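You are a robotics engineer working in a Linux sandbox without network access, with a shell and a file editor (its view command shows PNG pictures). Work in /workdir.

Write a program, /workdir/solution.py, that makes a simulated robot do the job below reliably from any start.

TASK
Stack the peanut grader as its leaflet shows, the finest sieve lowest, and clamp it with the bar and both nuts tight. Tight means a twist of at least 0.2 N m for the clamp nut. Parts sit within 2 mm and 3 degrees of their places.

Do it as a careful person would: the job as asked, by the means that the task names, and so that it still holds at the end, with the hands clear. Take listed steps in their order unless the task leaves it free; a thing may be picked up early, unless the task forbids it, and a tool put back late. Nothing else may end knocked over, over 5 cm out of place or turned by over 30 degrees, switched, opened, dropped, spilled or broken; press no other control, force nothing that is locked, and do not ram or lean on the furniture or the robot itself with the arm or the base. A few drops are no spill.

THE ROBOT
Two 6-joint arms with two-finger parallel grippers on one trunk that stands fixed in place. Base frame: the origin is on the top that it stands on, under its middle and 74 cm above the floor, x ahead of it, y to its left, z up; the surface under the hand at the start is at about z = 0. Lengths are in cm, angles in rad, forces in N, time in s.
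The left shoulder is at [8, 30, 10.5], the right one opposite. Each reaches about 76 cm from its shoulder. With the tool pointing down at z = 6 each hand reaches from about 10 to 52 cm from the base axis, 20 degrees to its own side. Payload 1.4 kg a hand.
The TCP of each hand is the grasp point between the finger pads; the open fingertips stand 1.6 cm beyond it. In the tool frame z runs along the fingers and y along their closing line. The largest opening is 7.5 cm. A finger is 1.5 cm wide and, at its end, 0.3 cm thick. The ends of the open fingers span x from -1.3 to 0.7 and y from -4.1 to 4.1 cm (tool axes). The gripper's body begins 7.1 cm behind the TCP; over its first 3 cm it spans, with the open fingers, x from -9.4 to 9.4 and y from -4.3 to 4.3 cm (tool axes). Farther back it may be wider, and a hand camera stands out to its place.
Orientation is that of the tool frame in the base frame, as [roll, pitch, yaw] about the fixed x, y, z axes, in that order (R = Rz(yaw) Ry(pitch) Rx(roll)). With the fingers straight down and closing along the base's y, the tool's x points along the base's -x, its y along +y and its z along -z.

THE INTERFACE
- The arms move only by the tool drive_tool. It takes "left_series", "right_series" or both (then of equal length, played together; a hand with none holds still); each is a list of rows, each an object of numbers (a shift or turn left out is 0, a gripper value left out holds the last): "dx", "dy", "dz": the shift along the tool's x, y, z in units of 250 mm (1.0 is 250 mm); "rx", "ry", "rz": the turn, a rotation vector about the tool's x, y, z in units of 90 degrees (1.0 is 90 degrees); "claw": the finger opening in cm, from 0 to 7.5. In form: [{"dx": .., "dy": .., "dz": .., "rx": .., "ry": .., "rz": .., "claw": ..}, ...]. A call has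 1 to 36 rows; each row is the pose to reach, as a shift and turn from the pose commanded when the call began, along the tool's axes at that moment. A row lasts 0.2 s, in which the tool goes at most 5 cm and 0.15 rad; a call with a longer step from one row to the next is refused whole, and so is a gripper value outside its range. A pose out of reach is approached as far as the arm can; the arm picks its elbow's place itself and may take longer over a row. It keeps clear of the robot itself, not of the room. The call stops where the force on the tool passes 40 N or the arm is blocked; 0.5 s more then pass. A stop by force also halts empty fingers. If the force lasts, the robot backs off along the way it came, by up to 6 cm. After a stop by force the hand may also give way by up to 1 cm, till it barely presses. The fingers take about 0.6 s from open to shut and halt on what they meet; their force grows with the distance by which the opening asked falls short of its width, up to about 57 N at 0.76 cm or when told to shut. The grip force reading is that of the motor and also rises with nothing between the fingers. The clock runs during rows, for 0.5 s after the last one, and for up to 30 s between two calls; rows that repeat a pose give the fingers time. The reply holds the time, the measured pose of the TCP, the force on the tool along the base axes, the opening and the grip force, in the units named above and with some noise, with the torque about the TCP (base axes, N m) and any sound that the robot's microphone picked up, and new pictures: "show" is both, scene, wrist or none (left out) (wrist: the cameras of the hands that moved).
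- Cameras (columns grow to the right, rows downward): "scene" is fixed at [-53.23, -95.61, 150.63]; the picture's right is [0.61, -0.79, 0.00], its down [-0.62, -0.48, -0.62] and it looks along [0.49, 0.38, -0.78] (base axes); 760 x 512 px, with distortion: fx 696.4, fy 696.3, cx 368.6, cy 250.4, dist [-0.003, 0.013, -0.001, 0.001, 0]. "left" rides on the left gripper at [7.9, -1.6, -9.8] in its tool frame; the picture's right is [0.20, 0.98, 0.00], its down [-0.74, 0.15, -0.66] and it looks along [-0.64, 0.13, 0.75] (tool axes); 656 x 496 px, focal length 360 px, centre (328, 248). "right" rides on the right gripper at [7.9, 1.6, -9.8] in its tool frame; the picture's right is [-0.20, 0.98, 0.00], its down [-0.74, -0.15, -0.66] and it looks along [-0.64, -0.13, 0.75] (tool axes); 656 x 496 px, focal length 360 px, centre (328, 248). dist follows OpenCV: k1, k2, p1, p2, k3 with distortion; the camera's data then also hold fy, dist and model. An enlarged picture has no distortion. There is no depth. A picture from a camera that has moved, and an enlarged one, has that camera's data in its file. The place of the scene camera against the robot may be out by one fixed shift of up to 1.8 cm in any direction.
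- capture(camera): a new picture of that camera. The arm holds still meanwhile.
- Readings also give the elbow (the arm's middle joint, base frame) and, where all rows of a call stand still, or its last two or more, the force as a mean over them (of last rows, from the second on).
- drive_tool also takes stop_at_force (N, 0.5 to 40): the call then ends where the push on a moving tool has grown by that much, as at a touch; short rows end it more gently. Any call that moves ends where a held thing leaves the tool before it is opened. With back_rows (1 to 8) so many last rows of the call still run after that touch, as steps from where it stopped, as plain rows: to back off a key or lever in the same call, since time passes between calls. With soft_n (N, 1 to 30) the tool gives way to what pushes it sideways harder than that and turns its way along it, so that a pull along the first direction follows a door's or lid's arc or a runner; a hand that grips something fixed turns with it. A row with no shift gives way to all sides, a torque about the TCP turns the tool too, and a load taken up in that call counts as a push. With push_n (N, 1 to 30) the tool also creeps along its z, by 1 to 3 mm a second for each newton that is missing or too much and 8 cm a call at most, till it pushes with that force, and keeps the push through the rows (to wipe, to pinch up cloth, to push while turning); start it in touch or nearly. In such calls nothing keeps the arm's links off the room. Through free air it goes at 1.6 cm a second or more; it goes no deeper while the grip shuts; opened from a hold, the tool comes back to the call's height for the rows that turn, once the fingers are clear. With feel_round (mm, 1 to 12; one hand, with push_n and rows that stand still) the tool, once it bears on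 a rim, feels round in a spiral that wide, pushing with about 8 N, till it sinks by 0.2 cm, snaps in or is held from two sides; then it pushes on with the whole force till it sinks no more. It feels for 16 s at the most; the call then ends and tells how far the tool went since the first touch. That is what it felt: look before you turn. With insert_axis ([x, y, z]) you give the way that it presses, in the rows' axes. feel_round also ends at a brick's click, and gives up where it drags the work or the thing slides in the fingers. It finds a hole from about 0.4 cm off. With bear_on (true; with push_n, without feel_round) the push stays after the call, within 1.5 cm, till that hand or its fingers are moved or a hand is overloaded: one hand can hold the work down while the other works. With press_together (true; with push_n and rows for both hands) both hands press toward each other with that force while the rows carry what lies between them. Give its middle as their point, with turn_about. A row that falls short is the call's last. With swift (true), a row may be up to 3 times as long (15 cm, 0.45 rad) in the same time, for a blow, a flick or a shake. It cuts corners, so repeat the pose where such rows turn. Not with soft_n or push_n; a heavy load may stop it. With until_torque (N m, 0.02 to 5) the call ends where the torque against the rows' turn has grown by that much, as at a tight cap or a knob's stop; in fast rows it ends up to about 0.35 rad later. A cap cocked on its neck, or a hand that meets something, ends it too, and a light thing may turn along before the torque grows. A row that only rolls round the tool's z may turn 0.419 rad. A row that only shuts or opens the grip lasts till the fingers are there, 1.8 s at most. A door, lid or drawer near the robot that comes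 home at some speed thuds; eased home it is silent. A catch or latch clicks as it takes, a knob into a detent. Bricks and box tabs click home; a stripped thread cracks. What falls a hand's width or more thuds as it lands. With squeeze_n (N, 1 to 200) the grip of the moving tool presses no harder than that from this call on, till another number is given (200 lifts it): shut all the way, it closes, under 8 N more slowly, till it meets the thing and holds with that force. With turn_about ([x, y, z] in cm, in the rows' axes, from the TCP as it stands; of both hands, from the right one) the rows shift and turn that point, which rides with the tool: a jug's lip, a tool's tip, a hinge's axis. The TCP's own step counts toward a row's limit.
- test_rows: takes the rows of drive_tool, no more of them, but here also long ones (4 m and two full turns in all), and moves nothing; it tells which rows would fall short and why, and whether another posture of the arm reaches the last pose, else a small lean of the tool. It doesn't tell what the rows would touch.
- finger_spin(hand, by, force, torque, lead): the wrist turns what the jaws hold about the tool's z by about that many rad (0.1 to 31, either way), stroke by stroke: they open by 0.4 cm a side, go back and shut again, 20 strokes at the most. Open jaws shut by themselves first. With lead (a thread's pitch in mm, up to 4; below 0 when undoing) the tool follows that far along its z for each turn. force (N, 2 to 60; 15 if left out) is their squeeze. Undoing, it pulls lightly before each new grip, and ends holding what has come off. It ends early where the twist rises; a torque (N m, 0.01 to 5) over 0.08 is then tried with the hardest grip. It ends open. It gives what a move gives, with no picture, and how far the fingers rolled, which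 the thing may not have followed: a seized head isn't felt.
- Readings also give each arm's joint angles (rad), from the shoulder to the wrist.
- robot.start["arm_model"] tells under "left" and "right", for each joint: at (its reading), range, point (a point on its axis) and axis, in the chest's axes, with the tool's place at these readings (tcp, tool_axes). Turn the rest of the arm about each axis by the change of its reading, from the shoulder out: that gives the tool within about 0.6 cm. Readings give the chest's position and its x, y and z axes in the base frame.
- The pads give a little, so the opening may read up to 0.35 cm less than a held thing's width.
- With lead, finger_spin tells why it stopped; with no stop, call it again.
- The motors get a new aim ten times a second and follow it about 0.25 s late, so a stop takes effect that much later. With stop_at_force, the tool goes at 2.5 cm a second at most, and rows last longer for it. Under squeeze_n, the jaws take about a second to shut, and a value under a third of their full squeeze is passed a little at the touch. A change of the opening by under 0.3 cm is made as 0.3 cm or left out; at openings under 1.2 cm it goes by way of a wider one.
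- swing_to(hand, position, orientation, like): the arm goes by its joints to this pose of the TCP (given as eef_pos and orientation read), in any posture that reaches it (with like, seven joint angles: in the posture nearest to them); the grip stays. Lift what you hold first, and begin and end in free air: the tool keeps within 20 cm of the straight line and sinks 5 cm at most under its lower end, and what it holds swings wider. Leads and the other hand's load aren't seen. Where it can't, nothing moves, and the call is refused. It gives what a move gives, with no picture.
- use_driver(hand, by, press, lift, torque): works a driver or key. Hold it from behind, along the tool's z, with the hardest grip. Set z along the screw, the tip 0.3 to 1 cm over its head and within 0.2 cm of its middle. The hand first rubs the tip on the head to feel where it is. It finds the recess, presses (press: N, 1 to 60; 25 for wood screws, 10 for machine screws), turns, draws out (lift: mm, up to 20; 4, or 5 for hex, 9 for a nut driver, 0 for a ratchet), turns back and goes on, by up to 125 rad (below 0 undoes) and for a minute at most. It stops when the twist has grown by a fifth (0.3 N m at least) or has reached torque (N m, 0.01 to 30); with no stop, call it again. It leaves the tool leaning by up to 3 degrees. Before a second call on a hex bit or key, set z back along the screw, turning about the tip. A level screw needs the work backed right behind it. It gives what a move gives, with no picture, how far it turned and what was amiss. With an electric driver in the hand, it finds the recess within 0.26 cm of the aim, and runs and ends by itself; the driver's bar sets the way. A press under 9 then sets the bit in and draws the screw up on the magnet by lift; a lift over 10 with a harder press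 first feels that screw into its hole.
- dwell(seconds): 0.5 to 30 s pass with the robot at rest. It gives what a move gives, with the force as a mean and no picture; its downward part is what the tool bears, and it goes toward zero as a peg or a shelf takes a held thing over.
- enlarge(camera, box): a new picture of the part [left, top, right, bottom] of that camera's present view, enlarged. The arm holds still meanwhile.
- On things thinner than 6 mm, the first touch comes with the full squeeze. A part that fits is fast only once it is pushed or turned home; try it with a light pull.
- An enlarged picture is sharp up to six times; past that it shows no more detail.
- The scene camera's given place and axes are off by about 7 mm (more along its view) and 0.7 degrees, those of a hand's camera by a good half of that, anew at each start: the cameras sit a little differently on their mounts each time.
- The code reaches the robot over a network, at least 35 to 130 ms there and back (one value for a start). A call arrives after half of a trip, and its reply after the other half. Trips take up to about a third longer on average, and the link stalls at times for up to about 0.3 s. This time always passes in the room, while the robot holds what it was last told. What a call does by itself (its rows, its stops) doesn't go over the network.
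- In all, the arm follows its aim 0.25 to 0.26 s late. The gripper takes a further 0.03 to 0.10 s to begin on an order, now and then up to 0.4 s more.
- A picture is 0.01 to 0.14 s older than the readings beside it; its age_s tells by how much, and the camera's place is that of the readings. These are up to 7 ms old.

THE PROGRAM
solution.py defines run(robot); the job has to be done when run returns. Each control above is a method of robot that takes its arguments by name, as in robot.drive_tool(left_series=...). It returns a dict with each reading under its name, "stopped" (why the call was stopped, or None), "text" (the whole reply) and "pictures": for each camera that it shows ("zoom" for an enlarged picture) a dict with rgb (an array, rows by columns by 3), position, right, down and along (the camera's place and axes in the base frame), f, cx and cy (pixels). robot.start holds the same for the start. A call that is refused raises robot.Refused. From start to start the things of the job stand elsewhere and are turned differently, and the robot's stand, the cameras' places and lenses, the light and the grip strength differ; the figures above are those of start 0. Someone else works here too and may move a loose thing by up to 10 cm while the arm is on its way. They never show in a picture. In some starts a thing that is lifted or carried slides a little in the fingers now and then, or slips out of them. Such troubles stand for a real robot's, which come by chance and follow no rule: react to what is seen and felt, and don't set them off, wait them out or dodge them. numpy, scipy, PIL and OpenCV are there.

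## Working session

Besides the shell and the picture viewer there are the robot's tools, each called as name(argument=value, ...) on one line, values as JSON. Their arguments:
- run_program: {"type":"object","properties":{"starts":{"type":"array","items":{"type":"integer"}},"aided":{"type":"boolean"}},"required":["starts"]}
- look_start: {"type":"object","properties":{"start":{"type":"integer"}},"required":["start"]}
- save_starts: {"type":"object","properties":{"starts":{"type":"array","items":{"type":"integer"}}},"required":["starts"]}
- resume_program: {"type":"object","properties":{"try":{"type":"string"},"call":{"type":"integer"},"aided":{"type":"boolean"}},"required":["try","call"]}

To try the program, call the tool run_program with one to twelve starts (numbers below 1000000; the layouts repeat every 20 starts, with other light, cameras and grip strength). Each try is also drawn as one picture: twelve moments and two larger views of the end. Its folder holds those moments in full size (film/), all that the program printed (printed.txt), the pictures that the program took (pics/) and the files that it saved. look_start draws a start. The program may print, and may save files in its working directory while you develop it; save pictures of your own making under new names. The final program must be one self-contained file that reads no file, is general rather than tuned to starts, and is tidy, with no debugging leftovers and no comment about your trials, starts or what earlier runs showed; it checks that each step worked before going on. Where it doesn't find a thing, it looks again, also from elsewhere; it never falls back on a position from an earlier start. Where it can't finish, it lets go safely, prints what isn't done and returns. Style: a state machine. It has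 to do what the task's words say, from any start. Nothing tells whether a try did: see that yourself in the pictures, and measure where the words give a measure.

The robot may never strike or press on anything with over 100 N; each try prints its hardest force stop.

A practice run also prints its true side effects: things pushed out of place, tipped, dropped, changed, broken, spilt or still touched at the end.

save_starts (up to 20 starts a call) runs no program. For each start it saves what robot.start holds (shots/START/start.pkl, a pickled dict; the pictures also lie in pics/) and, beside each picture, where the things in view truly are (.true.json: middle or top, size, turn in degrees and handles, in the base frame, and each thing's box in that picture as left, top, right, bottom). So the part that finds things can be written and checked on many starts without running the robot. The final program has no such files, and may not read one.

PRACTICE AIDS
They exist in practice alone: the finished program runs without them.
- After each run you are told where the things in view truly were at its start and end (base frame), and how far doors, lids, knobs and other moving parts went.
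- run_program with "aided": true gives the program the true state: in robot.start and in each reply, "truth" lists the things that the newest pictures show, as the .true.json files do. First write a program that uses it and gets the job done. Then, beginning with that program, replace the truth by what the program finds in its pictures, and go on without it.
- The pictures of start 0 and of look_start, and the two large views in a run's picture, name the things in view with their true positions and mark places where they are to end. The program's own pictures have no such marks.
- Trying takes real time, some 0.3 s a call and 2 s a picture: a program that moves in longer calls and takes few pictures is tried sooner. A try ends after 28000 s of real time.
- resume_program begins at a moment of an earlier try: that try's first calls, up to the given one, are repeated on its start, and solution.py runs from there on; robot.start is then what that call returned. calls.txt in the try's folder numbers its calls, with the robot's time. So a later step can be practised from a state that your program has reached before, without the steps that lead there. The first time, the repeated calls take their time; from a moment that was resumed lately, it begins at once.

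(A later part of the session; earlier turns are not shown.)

View /workdir/view/a.png

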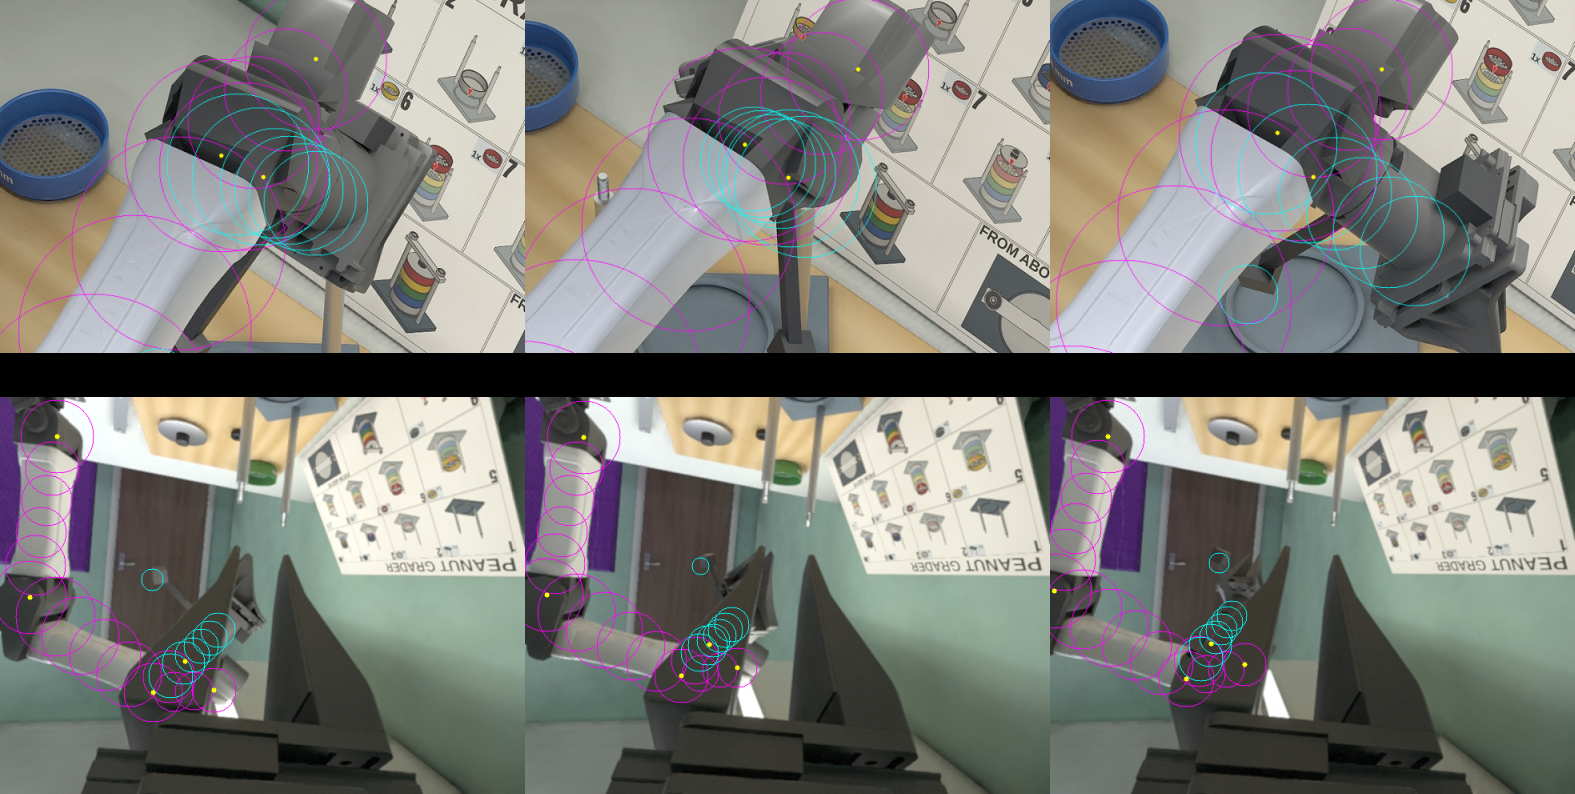

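```bash
cd /workdir; wc -l src/*; cat src/80_job.py src/90_run.py
```

```text
    17 src/00_head.py
   215 src/10_geometry.py
   202 src/20_shapes.py
   159 src/30_world.py
   289 src/40_plans.py
   344 src/50_vision.py
   195 src/60_arm.py
   281 src/70_eyes.py
   613 src/80_job.py
     2 src/90_run.py
  2317 total
# ---------------------------------------------------------------------------------------------------
# The job, as a state machine: each state is a method that gives the next state

NESTING, NEST_PLAY = RING_HEIGHT - SKIRT, 0.11
NUT_SEAT = SHOULDER + BAR_HEIGHT
NUT_SQUEEZES = (30, 42, SQUEEZE)
SLIP_TWIST, TIGHT_TWIST, LEAST_TWIST = 0.16, 0.36, 0.27
MOST_TROUBLES, MOST_SETBACKS, MOST_STROKES = 30, 20, 280
WIDTHS = {"lid": (2.2, 3.0), "bar": (1.9, 2.7), **{name: (2.2, 3.1) for name in NUTS},
          **{name: (0.12, 0.9) for name in STACK[:-1]}}


@dataclass
class Spin:
    """How the turning of a nut stands.

    Idles are the twists read at the ends of easy strokes; drift is how the nut seems to move along a stroke.
    """
    stroke: Stroke
    idles: list = None
    nut: np.ndarray = None
    drift: np.ndarray = None
    count: int = 0
    slips: int = 0


class Job:
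    def __init__(self, robot):
        self.robot = robot
        self.world = World()
        self.world.arms = {hand: Arm(robot, hand) for hand in SIDE}
        self.eyes = Eyes(robot, self.world)
        self.shots = []
        self.name = None
        self.plan = None
        self.tight = []
        self.setbacks = {}
        self.calibrated = False
        self.target = None
        self.trouble = None
        self.troubles = 0
        self.last_seen = None
        self.spin = None
        self.strokes = 0

    def work(self):
        state = self.lift_hands
        while state is not None:
            try:
                state = state()
            except (Trouble, self.robot.Refused) as trouble:
                self.trouble, state = trouble, self.recover

    # ----- shared moves

    def travel(self, arm, goal, want=2.5):
        self.make_way(arm)
        arm.follow(self.world.route(arm, goal, want))

    def is_parked(self, arm):
        return norm(offset(arm.tool, rest_pose(self.world, arm))[:3]) < 6

    def park(self, arm):
        if not self.is_parked(arm):
            arm.follow(self.world.route(arm, rest_pose(self.world, arm), 3.0))

    def park_both(self):
        for arm in sorted(self.world.arms.values(), key=lambda arm: abs(arm.tool[1, 3])):
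            self.park(arm)

    def make_way(self, arm):
        for other in self.world.arms.values():
            if other is not arm:
                self.park(other)

    def view(self, arm, target, nearest, farthest, merit):
        """Take a picture of a point from the pose that merit likes best; None if the arm can't see it."""
        self.make_way(arm)
        tools = view_poses(self.world, arm, target, nearest, farthest, arm.opening)
        if len(tools) == 0:
            return None
        self.travel(arm, tools[np.argmax(merit(tools))], 3.0)
        return self.eyes.without_robot(arm.look())

    def sweep(self, middle, half, count, shots=()):
        """Pictures of a rectangle from the hands' cameras that make up for what the shots at hand lack."""
        places = vector(*grid(*(np.linspace(centre - reach, centre + reach, 15) for centre, reach in zip(middle, half))), BOARD_TOP)
        self.park_both()
        taken = []
        for arm, tool in plan_sweep(self.world, places, shots, count):
            self.travel(arm, tool, 3.0)
            taken.append(self.eyes.without_robot(arm.look()))
        return taken

    # ----- getting to know the place

    def lift_hands(self):
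        """Raise the hands straight up till they are above the posts; they lean as the wrists' ranges need it."""
        for arm in self.world.arms.values():
            self.eyes.calibrate_mount(arm, self.robot.start["pictures"][arm.hand])
            x, y, z, heading, lean, roll = to_params(arm.tool)
            heights = np.linspace(z, max(z, 28.0), 12)
            arm.open(2.0)
            arm.follow(from_params(vector(x, y, heights, heading, np.maximum(lean, (heights - 13) * 2.5 * DEG), roll)))
        return self.survey

    def survey(self):
        """Look round from above for the stand and the board."""
        self.shots = self.sweep(WORK_MIDDLE, (13, 42), 6)
        self.eyes.find_stand(self.shots)
        self.eyes.find_board(self.shots)
        return self.calibrate

    def calibrate(self):
        """Let each hand's camera see the stand from several sides, till its joint offsets are known."""
        things = self.world.things
        for arm in self.world.arms.values():
            used = []

            def merit(tools):
                joints = joints_for(arm.hand, tools)
                fresh = np.min([norm(joints - old) for old in used] + [np.full(len(tools), 1.3)], axis=0)
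                return fresh - 0.15 * norm(joints - arm.joints) - 9 * (len(used) < 1) * (tools[:, 2, 3] < 24)

            for _ in range(9):
                shot = self.view(arm, things["stand"][:3, 3] + 4 * UP, 22, 38, merit)
                if shot is not None and self.eyes.learn_stand(shot) is not None:
                    used.append(shot.joints)
                    self.shots.append(shot)
                if len(used) == 4:
                    break
            else:
                raise Trouble(f"the {arm.hand} camera does not find the stand")
        self.calibrated = True
        return self.take_stock

    def take_stock(self):
        """Find the board exactly, and every part, in the pictures so far and in some that fill their gaps."""
        eyes = self.eyes
        shots = eyes.recall(self.shots)
        shots += self.sweep(self.world.things["board"][:2, 3] - [4, 0], BOARD_HALF[::-1] + 5, 6, shots)
        self.park_both()
        eyes.find_board(shots)
        eyes.align_scene_camera(eyes.overview())
        for name in SIEVES + ("lid", "pan", "bar") + NUTS:
            eyes.spot(name, shots, *eyes.area())
        self.shots = []
        return self.choose

    # ----- picking a part up

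    def choose(self):
        """Take up the first piece of the job that is not done yet."""
        for self.name in PARTS:
            if self.name not in self.world.built:
                self.park_both()
                self.eyes.review(self.eyes.overview(1))
                return self.reach if self.name in self.world.things else self.find
            if self.name in NUTS and self.name not in self.tight:
                return self.take_nut
        return self.finish

    def find(self):
        """Look for the part round the place where it was last, then everywhere."""
        world, eyes, name = self.world, self.eyes, self.name
        self.park_both()
        world.things.pop(name, None)
        areas = [(*eyes.area(), 10)]
        if self.last_seen is not None:
            areas.insert(0, (self.last_seen[:2], (14, 14), 3))
        self.last_seen, shots = None, []
        heights = {0.0, 2.0} | {round(world.things[top][2, 3]) + 1.0 for top in world.built[-1:]}
        for middle, half, count in areas:
            shots += self.sweep(middle, half, count, shots)
            for other in PARTS:
                if other not in world.things and other != name:
                    eyes.spot(other, shots, middle, half)
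            if eyes.spot(name, shots, middle, half, heights):
                return self.reach
        world.empty_places = []
        raise Trouble(f"the {name} is nowhere to be seen")

    def seats(self):
        """The poses in which the part may end, in the stand's axes."""
        things, name = self.world.things, self.name
        if name in STACK:
            level = STACK.index(name)
            below = apply(inverse(things["stand"]), things[STACK[level - 1] if level else "stand"][:3, 3])
            return [flat(*nearest_within(np.zeros(2), below[:2], 0.8 * NEST_PLAY), PLATE_TOP + NESTING * level)]
        if name == "bar":
            return [flat(0, 0, SHOULDER)]
        taken = [apply(inverse(things["stand"]), things[nut][:3, 3])[0] for nut in NUTS if nut in self.world.built]
        return [flat(x, 0, NUT_SEAT) for x in (POST_X, -POST_X) if all(x * other < 0 for other in taken)]

    def grip(self):
        plan = self.plan
        frame, heading = self.world.things[plan.name], plan.heading
        if slant(frame) > TUMBLED:
            return tumbled_grip(frame, heading, plan.lean)
        if plan.name == "bar":
            headings = headings_for("bar", frame, 5)
            heading = headings[np.abs(wrap(headings - heading)).argmin()]
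        return grip_pose(plan.name, frame, heading, plan.lean, plan.side)

    def reach(self):
        """Choose a grip, go above it and look whether the part lies as thought."""
        world, name = self.world, self.name
        stand, thought = world.things["stand"], world.things[name]
        self.park_both()
        if slant(thought) < TUMBLED:
            plan = plan_transfer(world, name, [stand @ seat for seat in self.seats()])
        elif name in NUTS:
            plan = plan_righting(world, name)
        else:
            raise Trouble(f"the {name} has fallen over")
        self.plan, plan.goal = plan, inverse(stand) @ plan.goal
        plan.arm.open(grip_opening(name))
        self.travel(plan.arm, shifted(self.grip(), HOVER * UP))
        shot = plan.arm.look()
        if not self.eyes.measure(name, shot):
            world.empty_places.append((name, centre_of(name, thought)))
            self.note_setback()
            return self.reach if self.eyes.spot(name, [shot], thought[:2, 3], (14, 14)) else self.find
        self.eyes.review(shot)
        frame = world.things[name]
        rooms = world.clearance(plan.arm, shifted(self.grip(), DESCENT), grip_opening(name), touch=world.bearers(frame) | {name})
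        if norm(frame[:3, 3] - thought[:3, 3]) > 1.5 or frame[:3, 2] @ thought[:3, 2] < np.cos(20 * DEG) or rooms.min() < 0:
            self.note_setback()
            return self.reach
        return self.grasp

    def grasp(self):
        """Close the fingers on the part, lift it and see how it lies in them."""
        world, name, arm = self.world, self.name, self.plan.arm
        grip = self.grip()
        arm.line(shifted(grip, 3.2 * UP))
        arm.settle(shifted(grip, 3.2 * UP), 0.15, 2)
        if not self.eyes.measure(name, arm.look()) or norm(offset(grip, self.grip())[:3]) > 1:
            raise Trouble(f"the {name} has moved")
        grip = self.grip()
        arm.follow(through(arm.tool, shifted(grip, np.outer([2.4, 0.3, 0], UP)), 0.8))
        arm.shut(NUT_SQUEEZES[0] if name in NUTS else SQUEEZE)
        if not self.holds(arm):
            raise Trouble(f"the fingers missed the {name}")
        arm.load = Load(name, inverse(grip) @ world.things.pop(name))
        arm.line(shifted(arm.tool, (HOVER - 2) * UP))
        if not (self.holds(arm) and self.eyes.in_hand(arm, arm.look())):
            raise Trouble(f"the {name} is not in the hand")
        return self.carry

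    def holds(self, arm):
        least, most = WIDTHS[self.name]
        return least < arm.opening < most

    # ----- putting it in its place

    def seat_tool(self, stand):
        return tool_for(self.plan.arm.load, stand @ self.plan.goal, self.plan.hold)

    def sight(self, sure=True):
        """Measure load and stand in one picture; gives the step from the load to its goal."""
        arm = self.plan.arm
        shot = arm.look()
        if not (self.holds(arm) and self.eyes.in_hand(arm, shot)):
            raise Trouble(f"the {self.name} is not in the hand")
        stand = self.eyes.learn_stand(shot, sure)
        if stand is None and sure:
            raise Trouble("the stand is out of sight")
        self.target = self.seat_tool(self.world.things["stand"] if stand is None else stand)
        return offset(arm.tool @ arm.load.frame, self.target @ arm.load.frame)

    def carry(self):
        """Bring the part to where its way in begins."""
        world, plan, arm = self.world, self.plan, self.plan.arm
        stand = world.things["stand"]
        goal = stand @ plan.goal
        way = goal[:3, 3] - (arm.tool @ arm.load.frame)[:3, 3]
        if plan.final and plan.name in STACK and norm(way[:2]) < 1.5 and way[2] > -5:
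            plan.hold = inverse(goal) @ shifted(arm.tool, way)
            return self.align
        if plan.final and plan.name in NUTS:
            stroke = best_stroke(world, [arm], [plan.lean], shifted(goal, UP))
            self.spin, plan.hold = Spin(stroke), inverse(goal) @ stroke.tools(goal)[0]
        self.target = self.seat_tool(stand)
        shifts = approach(plan.name, arm.hand, self.target, plan.side, stand) if plan.final else np.outer([2.5, 0], UP)
        self.travel(arm, shifted(self.target, shifts[0]), 2.0)
        if not plan.final and plan.goal[2, 3] < SHOULDER / 2:
            return self.set_down
        self.sight(sure=False)
        if plan.final and plan.name in STACK:
            arm.follow(through(arm.tool, shifted(self.target, shifts[:-2]), 2.0))
        return self.align

    def gap(self):
        """How far above its goal the load first meets something."""
        if not self.plan.final:
            return 0.0
        return COLLAR if self.name == "pan" else SKIRT if self.name in STACK else POST_TOP - self.plan.goal[2, 3]

    def standing(self, error):
        """How far above its goal the load's highest side stands, given the step that would take it there."""
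        return min(SHAPES[self.name].radius, POST_X) * norm(error[3:5]) - error[2]

    def align(self):
        """Hover just above the goal till the picture shows the part square over it, or the bar beside it."""
        arm, name = self.plan.arm, self.name
        on_studs = self.plan.final and name not in STACK
        hover = (self.gap() + 0.45) * UP + (on_studs and name == "bar") * beside(arm.hand, self.target)
        tolerance = 0.07 if on_studs and name in NUTS else 0.12
        for attempt in range(7):
            error = self.sight() + np.r_[hover, 0, 0, 0]
            if norm(error[:2]) < tolerance + 0.015 * attempt and abs(error[2]) < 0.25 and norm(error[3:]) < 1.2 * DEG:
                break
            if norm(error[:3]) > 0.4:
                arm.line(shifted(self.target, hover), 0.6)
            arm.settle(shifted(self.target, hover), 0.05, 5)
        return self.lower if not on_studs else self.thread if name == "bar" else self.start_nut

    def lower(self):
        """Bring the part down onto its seat and check that it got there."""
        arm = self.plan.arm
        arm.line(shifted(self.target, -0.35 * UP), 0.3, free=False)
        self.eyes.calibration.loosen(0.05, 0.3 * DEG)
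        if self.plan.final:
            self.plan.goal = flat(0, 0, self.plan.goal[2, 3])
        error = self.sight()
        if self.standing(error) > max(0.3, self.gap() - 0.12):
            return self.try_again(error)
        if self.name in STACK[1:] and norm(error[:2]) > 0.1:
            return self.centre
        arm.relax()
        return self.release

    def centre(self):
        """Hold a part that has gone in just off its seat, and bring it onto the stand's axis."""
        arm = self.plan.arm
        arm.line(shifted(self.target, 0.2 * UP), 0.3, free=False)
        for _ in range(2):
            arm.settle(shifted(self.target, 0.2 * UP), 0.05, 5)
            error = self.sight()
            if norm(error[:2]) < 0.09 and error[2] > -0.4:
                break
        return self.release if error[2] > -0.45 else self.try_again(error)

    def try_again(self, error):
        """Lift a part that did not go in clear of its seat."""
        self.note_setback()
        rise = self.gap() + 0.9 + error[2] + SHAPES[self.name].radius * norm(error[3:5])
        self.plan.arm.line(shifted(self.plan.arm.tool, max(rise, 0.9) * UP), 0.5)
        return self.align

    def thread(self):
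        """Move the bar over the studs and let it down in steps, as long as both its ends follow."""
        arm, gap = self.plan.arm, self.gap()
        for _ in range(3):
            above = shifted(self.target, (gap + 0.45) * UP)
            if norm(offset(arm.tool, above)[:3]) > 0.4:
                arm.line(above, 0.6)
            arm.settle(above, 0.05, 6)
            error = self.sight(sure=False)
            if norm(error[:2]) + POST_X * abs(error[5]) < 0.13:
                break
        self.eyes.calibration.loosen(0.05, 0.3 * DEG)
        for height in (gap - 0.55, gap - 1.1, 0.6, 0.0):
            arm.line(shifted(self.target, height * UP), 0.2, free=False)
            error = self.sight(sure=False)
            if self.standing(error) > max(height, 0.2) + 0.4:
                return self.try_again(error)
        arm.relax()
        return self.release

    def set_down(self):
        self.plan.arm.line(shifted(self.target, -0.4 * UP), 0.6, free=False)
        self.plan.arm.relax()
        return self.release

    def open_hand(self, arm):
        arm.open(release_opening(self.name))
        if arm.load is not None:
            self.world.things[arm.load.name], arm.load = arm.tool @ arm.load.frame, None

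    def let_go(self, arm):
        """Open the fingers and lift them off the part."""
        self.open_hand(arm)
        arm.line(shifted(arm.tool, RETREAT * UP), 1.0)

    def release(self):
        """Let go. A part that was only put down on its way is measured for the next grip."""
        world, plan, name = self.world, self.plan, self.name
        self.let_go(plan.arm)
        if plan.final:
            return self.inspect
        if slant(plan.goal) > 0.01:
            self.note_setback()
            world.things[name] = flat(*centre_of(name, world.things[name])[:2], BOARD_TOP)
        self.last_seen = world.things[name][:3, 3]
        return self.reach if self.eyes.measure(name, plan.arm.look()) else self.find

    def nearest_seat(self, frame):
        """The part's seat nearest to a pose, in the stand's axes and as high as a nut may stand; and how far off it is."""
        lying = apply(inverse(self.world.things["stand"]), frame[:3, 3])
        x, _, z = min((seat[:3, 3] for seat in self.seats()), key=lambda place: norm(place - lying))
        seat = flat(x, 0, np.clip(lying[2], z, POST_TOP)) if self.name in NUTS else flat(0, 0, z)
        return seat, norm(seat[:3, 3] - lying)

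    def look_down(self, arm, seat):
        """The part's pose near a seat, in the stand's axes, as a picture from above shows it; or None."""
        stand, shape = self.world.things["stand"], SHAPES[self.name]
        top = apply(stand @ seat, shape.height * UP)
        marks = np.vstack([apply(stand @ seat, shape.balls[:, :3]), apply(stand, np.vstack(SHAPES["stand"].edges)[::5, :3])])

        def merit(tools):
            cameras = tools @ arm.mount
            rays = cameras[:, :3, 3] - top
            shown = clarity(arm.shot(self.robot.start["pictures"][arm.hand]), marks, cameras).mean(1)
            return 2 * shown + rays[:, 2] / norm(rays) - 0.02 * norm(rays) - 0.15 * norm(joints_for(arm.hand, tools) - arm.joints)

        shot = self.view(arm, top, *((15, 24) if self.name in NUTS else (20, 32)), merit)
        seen = None if shot is None else self.eyes.learn_stand(shot, bare=self.name not in NUTS)
        return None if seen is None else self.eyes.placed(self.name, shot, seen, seat)

    def inspect(self):
        """Look from above how the part sits, with both hands if in doubt; one that sits well counts as built."""
        world, name = self.world, self.name
        seat, _ = self.nearest_seat(world.things[name])
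        play = min(0.35, 0.16 + 0.015 * self.setbacks.get(name, 0)) if name in STACK[1:] else 0.35
        errors = []
        for arm in sorted(world.arms.values(), key=self.is_parked):
            found = self.look_down(arm, seat)
            if found is None:
                continue
            errors.append(offset(seat, pose(upright(found[:3, 2]), found[:3, 3])))
            error = np.mean(errors, axis=0)
            if name in NUTS:
                sits = -0.3 < seat[2, 3] + error[2] - NUT_SEAT < POST_TOP - NUT_SEAT + 0.2 and norm(error[3:]) < 10 * DEG
            else:
                sits = abs(error[2]) < 0.3 and norm(error[3:]) < 2.3 * DEG
            if sits and norm(error[:2]) < play:
                self.count_as_built(shifted(seat, error[:3] * [1, 1, name in NUTS]))
                return self.choose
        self.note_setback()
        if not errors:
            self.last_seen = world.things[name][:3, 3]
            return self.find
        world.things[name] = world.things["stand"] @ nudged(seat, error)
        return self.reach

    def count_as_built(self, frame):
        """Note a part's pose, given in the stand's axes; the rings under it can lie only so far off it."""
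        things, name = self.world.things, self.name
        things[name] = things["stand"] @ frame
        for under in self.world.built[::-1] if name in STACK else ():
            place = nearest_within(things[under][:2, 3], things[name][:2, 3], NEST_PLAY + 0.03)
            things[under], name = flat(*place, things[under][2, 3]), under
        self.world.built.append(self.name)

    def note_setback(self):
        self.setbacks[self.name] = self.setbacks.get(self.name, 0) + 1
        if self.setbacks[self.name] > MOST_SETBACKS:
            raise Trouble(f"the {self.name} gave too much trouble")

    # ----- the nuts

    def start_nut(self):
        """Press the nut onto the stud's tip and, if it sinks onto it, give it its first stroke."""
        arm, stroke = self.plan.arm, self.spin.stroke
        pressed = shifted(self.target, (self.gap() - 0.6) * UP)
        turning = orbit(pressed, self.target @ arm.load.frame, np.arange(0, stroke.last - stroke.first, -4 * DEG))
        arm.line(pressed, 0.2, free=False)
        arm.follow(turning[:4], free=False)
        self.eyes.calibration.loosen(0.05, 0.3 * DEG)
        error = self.sight()
        if -error[2] > self.gap() - 0.17 or norm(error[:2]) > 0.3:
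            return self.try_again(error)
        arm.follow(turning[4:], free=False)
        arm.relax()
        return self.release

    def see_nut(self, arm):
        """The nut's pose on its stud as this hand's camera shows it; a nut that has come off is a trouble."""
        world, name = self.world, self.name
        shot = arm.look()
        stand = self.eyes.learn_stand(shot)
        if stand is None:
            raise Trouble("the stand is out of sight")
        x, _, height = apply(inverse(world.things["stand"]), world.things[name][:3, 3])
        found = self.eyes.placed(name, shot, stand, flat(np.sign(x) * POST_X, 0, height))
        if found is None or norm(found[:2, 3] - [np.sign(x) * POST_X, 0]) > 0.5:
            world.built.remove(name)
            raise Trouble(f"the {name} is not on its stud")
        seat = flat(np.sign(x) * POST_X, 0, max(NUT_SEAT, found[2, 3]))
        world.things[name] = world.things["stand"] @ seat
        return stand @ seat

    def take_nut(self):
        """Bring the open fingers round the nut and go through a stroke with them, to learn its idle twist."""
        world = self.world
        self.park_both()
        stroke = best_stroke(world, world.arms.values(), LEANS[3:], world.things[self.name])
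        arm = stroke.arm
        arm.open(release_opening(self.name))
        self.travel(arm, shifted(stroke.tools(world.things[self.name])[0], 2.5 * UP), 2.0)
        arm.follow(through(arm.tool, shifted(stroke.tools(self.see_nut(arm))[0], np.outer([2, 0], UP)), 0.8))
        at_first = self.see_nut(arm)
        arm.follow(stroke.tools(at_first))
        idle = arm.twist
        at_last = self.see_nut(arm)
        self.spin = Spin(stroke, [idle], at_first, at_last[:3, 3] - at_first[:3, 3])
        arm.follow(stroke.tools(at_first)[::-1])
        return self.turn_nut

    def turn_nut(self):
        """One stroke. Near the seat it goes in pieces, with a harder grip after each slip, till the twist is enough."""
        spin, arm = self.spin, self.spin.stroke.arm
        self.strokes, spin.count = self.strokes + 1, spin.count + 1
        if self.strokes > MOST_STROKES:
            self.trouble = f"the {self.name} does not get tight"
            return self.finish
        if spin.count % 3 == 0:
            spin.nut = self.see_nut(arm)
        standing, tools = self.world.things[self.name][2, 3] - BOARD_TOP - NUT_SEAT, spin.stroke.tools(spin.nut)
        tools = shifted(tools, np.outer(np.linspace(0, 1, len(tools)), spin.drift))
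        pressed = shifted(tools, -min(0.45, 0.15 + 0.03 * spin.count) * (standing > 0.6) * UP)
        arm.settle(tools[0], 0.15, 3)
        tight, done = False, 0
        while done < len(tools) and not tight:
            if done == 0 or 0 < spin.slips < len(NUT_SQUEEZES):
                arm.shut(NUT_SQUEEZES[min(spin.slips, len(NUT_SQUEEZES) - 1)])
            if not self.holds(arm):
                raise Trouble(f"the fingers missed the {self.name}")
            piece = pressed[done:] if standing > 0.25 else pressed[done:done + 3]
            arm.follow(piece, free=False)
            done, twist = done + len(piece), arm.twist - np.median(spin.idles)
            spin.slips += twist > SLIP_TWIST
            tight = twist > (TIGHT_TWIST if spin.slips < len(NUT_SQUEEZES) + 3 else LEAST_TWIST)
        if twist < SLIP_TWIST:
            spin.idles.append(arm.twist)
        arm.relax()
        arm.open(release_opening(self.name))
        self.eyes.calibration.loosen(0.03, 0.2 * DEG)
        if not tight:
            arm.follow(tools[::-1])
            return self.turn_nut
        self.see_nut(arm)
        if self.world.things[self.name][2, 3] - BOARD_TOP - NUT_SEAT > 0.2:
            raise Trouble(f"the {self.name} binds above its seat")
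        self.tight.append(self.name)
        arm.line(shifted(arm.tool, 2.5 * UP))
        return self.choose

    # ----- troubles, and the end

    def recover(self):
        """After a trouble, go on with what is still held, or clear the hands and look for the part anew."""
        world, name = self.world, self.name
        self.troubles += 1
        if self.troubles > MOST_TROUBLES:
            return self.finish if self.troubles < MOST_TROUBLES + 3 else self.report
        if not self.calibrated:
            return self.calibrate if "stand" in world.things else self.survey
        if name is None:
            return self.take_stock
        self.eyes.calibration.loosen(0.3, 2 * DEG)
        for arm in world.arms.values():
            if arm.load is not None and self.holds(arm):
                self.plan.troubles += 1
                self.rise(arm)
                if self.plan.troubles < 3 and self.eyes.in_hand(arm, arm.look()):
                    return self.carry
                self.put_down(arm)
            elif arm.load is not None or not self.is_parked(arm):
                lost = arm.load is not None
                self.open_hand(arm)
                if lost and self.nearest_seat(world.things[name])[1] > 4:
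                    self.last_seen = world.things.pop(name)[:3, 3]
                self.rise(arm)
        if name in world.built or name not in world.things:
            return self.choose
        if self.nearest_seat(world.things[name])[1] < 4:
            return self.inspect
        self.last_seen = world.things[name][:3, 3]
        return self.find

    def rise(self, arm):
        """Lift the hand by as much as there is room for."""
        tools = shifted(arm.tool, np.outer(np.arange(0, 4.1, 0.5), UP))
        rooms = self.world.clearance(arm, tools, arm.opening, arm.load)
        count = np.argmin(np.r_[rooms >= min(rooms[0] - 0.3, 0.5), False])
        arm.follow(tools[:count:2], free=False)

    def put_down(self, arm):
        """Set the load down on a free spot of the board."""
        spots, hold = np.array(free_spots(self.world, arm.load.name, 20)), inverse(arm.load.frame)
        tools = (spots[:, None] @ flat(0, 0, 0, np.arange(24) * np.pi / 12) @ hold).reshape(-1, 4, 4)
        rooms = self.world.clearance(arm, shifted(tools, 3.5 * UP), arm.opening, arm.load)
        tool = tools[np.argmax(np.minimum(rooms, 2.5) - 0.01 * norm(tools[:, :3, 3] - arm.tool[:3, 3]))]
        self.travel(arm, shifted(tool, 3.5 * UP), 2.0)
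        arm.line(shifted(tool, -0.2 * UP), 0.6, free=False)
        arm.relax()
        self.let_go(arm)

    def finish(self):
        """Put down whatever is still held and take the hands clear."""
        for arm in self.world.arms.values():
            if arm.load is not None:
                self.put_down(arm)
        self.park_both()
        return self.report

    def report(self):
        undone = [f"the {name} is not in its place" for name in PARTS if name not in self.world.built]
        undone += [f"the {name} is not tight" for name in NUTS if name not in self.tight]
        print(f"Not done ({self.trouble}): {'; '.join(undone)}." if undone else "The grader is stacked and clamped.")
def run(robot):
    Job(robot).work()
```

```bash
cd /workdir; cat src/60_arm.py; cat src/00_head.py
```

```text
# ---------------------------------------------------------------------------------------------------
# Driving the arms

FRICTION = np.array([0.006, 0.022, 0.02, 0.026, 0.019, 0.017])
SQUEEZE = 200


class Arm:
    """One arm. Its joints are soft, so commands lead the wanted angles by what friction holds back."""

    def __init__(self, robot, hand):
        self.robot, self.hand, self.reply = robot, hand, robot.start
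        picture = robot.start["pictures"][hand]
        self.given_mount = inverse(self.reading) @ camera_pose(picture)
        self.mount, self.offsets = self.given_mount, np.zeros(6)
        self.gains = white_balance(picture["rgb"])
        self.lag = np.array([-FRICTION, FRICTION])
        self.command = None
        self.load = None

    @property
    def reading(self):
        rot = Rotation.from_euler("xyz", self.reply[self.hand + "_orientation"]).as_matrix()
        return pose(rot, self.reply[self.hand + "_eef_pos"])

    @property
    def joints(self):
        return joints_for(self.hand, self.reading)

    @property
    def tool(self):
        """Where the tool truly is, as far as the calibration knows."""
        return forward(self.hand, self.joints + self.offsets)

    @property
    def opening(self):
        return self.reply[self.hand + "_opening"]

    @property
    def twist(self):
        """The torque on the tool about the vertical."""
        return self.reply[self.hand + "_wrist_torque"][2]

    def commanded(self):
        """The commanded pose; where that is unknown, the arm is first told to stay as it is."""
        if self.command is None:
            here, keys = self.reading, ("_eef_pos", "_orientation", "_joint angles")
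            position, orientation, like = (list(self.reply[self.hand + key]) for key in keys)
            try:
                self.reply = self.robot.swing_to(hand=self.hand, position=position, orientation=orientation, like=like)
            except self.robot.Refused:
                pass
            self.command = here
        return self.command

    def send(self, commands, claw=None, **options):
        commands = through(self.commanded(), commands, 4.5, 0.14)
        for first in range(0, len(commands), 36):
            batch = commands[first:first + 36]
            steps = offset(np.eye(4), inverse(self.command) @ batch) / ([25] * 3 + [np.pi / 2] * 3)
            rows = [dict(zip(("dx", "dy", "dz", "rx", "ry", "rz"), step.tolist())) for step in steps]
            if claw is not None:
                rows[0]["claw"] = float(claw)
            self.reply = self.robot.drive_tool(**{self.hand + "_series": rows}, **options)
            self.command = batch[-1]
            if self.reply["stopped"] or "out of reach" in self.reply["text"]:
                self.command = None
                raise Trouble(f"the {self.hand} hand was stopped ({self.reply['stopped'] or 'out of reach'})")

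    def follow(self, tools, free=True):
        """Move through true tool poses. In free air, the friction is learnt from where the joints come to rest."""
        aims = joints_for(self.hand, np.asarray(tools)) - self.offsets
        if joint_margin(aims).min() < min(0, joint_margin(self.joints)) - 0.03:
            raise Trouble(f"the {self.hand} hand does not reach that far")
        push = joints_for(self.hand, self.commanded()) - self.joints
        held, run, commands = self.joints, np.zeros(6), []
        for aim in aims:
            change = np.where(np.abs(aim - held) > 0.0015, aim - held, 0)
            push = np.where(change == 0, 0.5 * push, np.where(change > 0, self.lag[1], self.lag[0]))
            run, held = np.where(run * change > 0, run, 0) + change, held + change
            commands.append(np.clip(held + push, JOINT_LOW + 0.01, JOINT_HIGH - 0.01))
        self.send(forward(self.hand, np.array(commands + commands[-1:] * 2)))
        if free:
            if norm(self.tool[:3, 3] - tools[-1][:3, 3]) > 2.0:
                raise Trouble(f"the {self.hand} hand is held back")
            observed = commands[-1] - self.joints
            for lag, sign in zip(self.lag, (-1, 1)):
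                sound = (sign * run > 0.012) & (np.abs(observed - sign * FRICTION) < FRICTION)
                lag[sound] += 0.5 * (observed - lag)[sound]

    def line(self, goal, shift=1.5, free=True):
        self.follow(straight(self.tool, goal, shift), free)

    def settle(self, goal, tolerance=0.07, tries=5):
        """Creep up on a pose in free air. A twitch of the last joint makes the arm take even the smallest step."""
        aim = joints_for(self.hand, goal) - self.offsets
        for _ in range(tries):
            error = offset(self.tool, goal)
            if norm(error[:3] * [1, 1, 0.5]) < tolerance and norm(error[3:]) < 0.003 + tolerance / 10:
                break
            short = aim - self.joints
            push = joints_for(self.hand, self.commanded()) - self.joints
            lag = np.where(short > 0, self.lag[1], self.lag[0])
            push = np.where(np.abs(short) > 0.0017, np.where(push / lag > 0.7, push, 0.7 * lag) + 0.75 * short, 0.6 * push)
            twitch = np.copysign(0.022, push) * (np.arange(6) == 5)
            self.send(forward(self.hand, self.joints + np.array([push, push - twitch, push])))

    def relax(self):
        """Stop pushing: command the pose that the arm has."""
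        self.send([self.reading])

    def open(self, opening):
        if abs(self.opening - opening) > 0.25:
            self.send([self.commanded()] * 2, claw=opening, squeeze_n=SQUEEZE)

    def shut(self, squeeze=SQUEEZE):
        self.send([self.commanded()] * 2, claw=0, squeeze_n=squeeze)

    def shot(self, picture, masked=True):
        tool = self.tool
        shot = Shot(picture, tool @ self.mount, self.gains)
        shot.arm, shot.joints = self, self.joints
        for hull in gripper_hulls(self.opening) if masked else ():
            shot.blank_hull(apply(tool, hull), 5)
        return shot

    def look(self):
        self.send([self.commanded()], show="wrist")
        return self.shot(self.reply["pictures"][self.hand])


class Calibration:
    """A Kalman filter over each arm's joint offsets and camera mount, and the stand's place and turn."""

    def __init__(self, world):
        self.world = world
        self.state = np.zeros(27)
        self.covariance = np.diag(np.square(([0.03] * 6 + [0.35] * 3 + [0.009] * 3) * 2 + [1, 1, 1]))

    @staticmethod
    def part(arm):
        return slice(0, 12) if arm.hand == "left" else slice(12, 24)

    def tool(self, shot, state):
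        return forward(shot.arm.hand, shot.joints + state[..., self.part(shot.arm)][..., :6])

    def camera(self, shot, state):
        return self.tool(shot, state) @ nudged(shot.arm.given_mount, state[..., self.part(shot.arm)][..., 6:])

    @staticmethod
    def stand(state):
        return flat(state[..., 24], state[..., 25], BOARD_TOP, state[..., 26])

    def reset_stand(self, frame, shift, yaw):
        """Start anew from a guess at the stand's pose."""
        self.state[24:] = *frame[:2, 3], bearing(frame[:3, 0])
        self.covariance[24:], self.covariance[:, 24:] = 0, 0
        self.covariance[24:, 24:] = np.diag(np.square([shift, shift, yaw]))
        self.publish()

    def loosen(self, shift, yaw):
        """Allow for the stand having been pushed a little."""
        self.covariance[24:, 24:] += np.diag(np.square([shift, shift, yaw]))

    def linearised(self, shot, expected, seen, state):
        """The misfit between a frame that the state expects and the camera saw, its slopes, and the joints' play."""
        states = state + 1e-5 * np.vstack([np.zeros(27), np.eye(27)])
        misfits = offset(expected(states), self.camera(shot, states) @ inverse(shot.camera) @ seen)
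        slopes = (misfits[1:] - misfits[0]).T / 1e-5
        joints = slopes[:, self.part(shot.arm)][:, :6]
        return misfits[0], slopes, joints @ joints.T * 0.003 ** 2 + spread(0.04, 0.04, 0.15, 0.15)

    def doubt(self, shot):
        """The covariance of the stand's pose as a shot would show it."""
        _, slopes, play = self.linearised(shot, self.stand, self.stand(self.state), self.state)
        return slopes @ self.covariance @ slopes.T + play

    def observe(self, shot, expected, fit):
        state = self.state
        for _ in range(3):
            misfit, slopes, play = self.linearised(shot, expected, fit.frame, state)
            gain = self.covariance @ slopes.T @ np.linalg.inv(slopes @ self.covariance @ slopes.T + play + 2 * fit.covariance)
            state = self.state - gain @ (misfit + slopes @ (self.state - state))
        self.state, self.covariance = state, self.covariance - gain @ slopes @ self.covariance
        self.publish()

    def publish(self):
        world = self.world
        for arm in world.arms.values():
            own = self.state[self.part(arm)]
            arm.offsets, arm.mount = own[:6], nudged(arm.given_mount, own[6:])
        if "stand" in world.things:
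            change = self.stand(self.state) @ inverse(world.things["stand"])
            for name in ["stand"] + world.built:
                world.things[name] = change @ world.things[name]
"""Stack the peanut grader and clamp it with its bar and two nuts.

The hand cameras calibrate the arms against the stand. Each part is then found, gripped, measured in
the hand, set down under visual control and checked. Lengths are in cm and angles in rad.
"""
from dataclasses import dataclass, replace

import cv2
import numpy as np
from scipy.spatial.transform import Rotation

RANDOM = np.random.default_rng(1)
DEG = np.pi / 180


class Trouble(Exception):
    """A step did not work out; the state machine decides what to do about it."""
```

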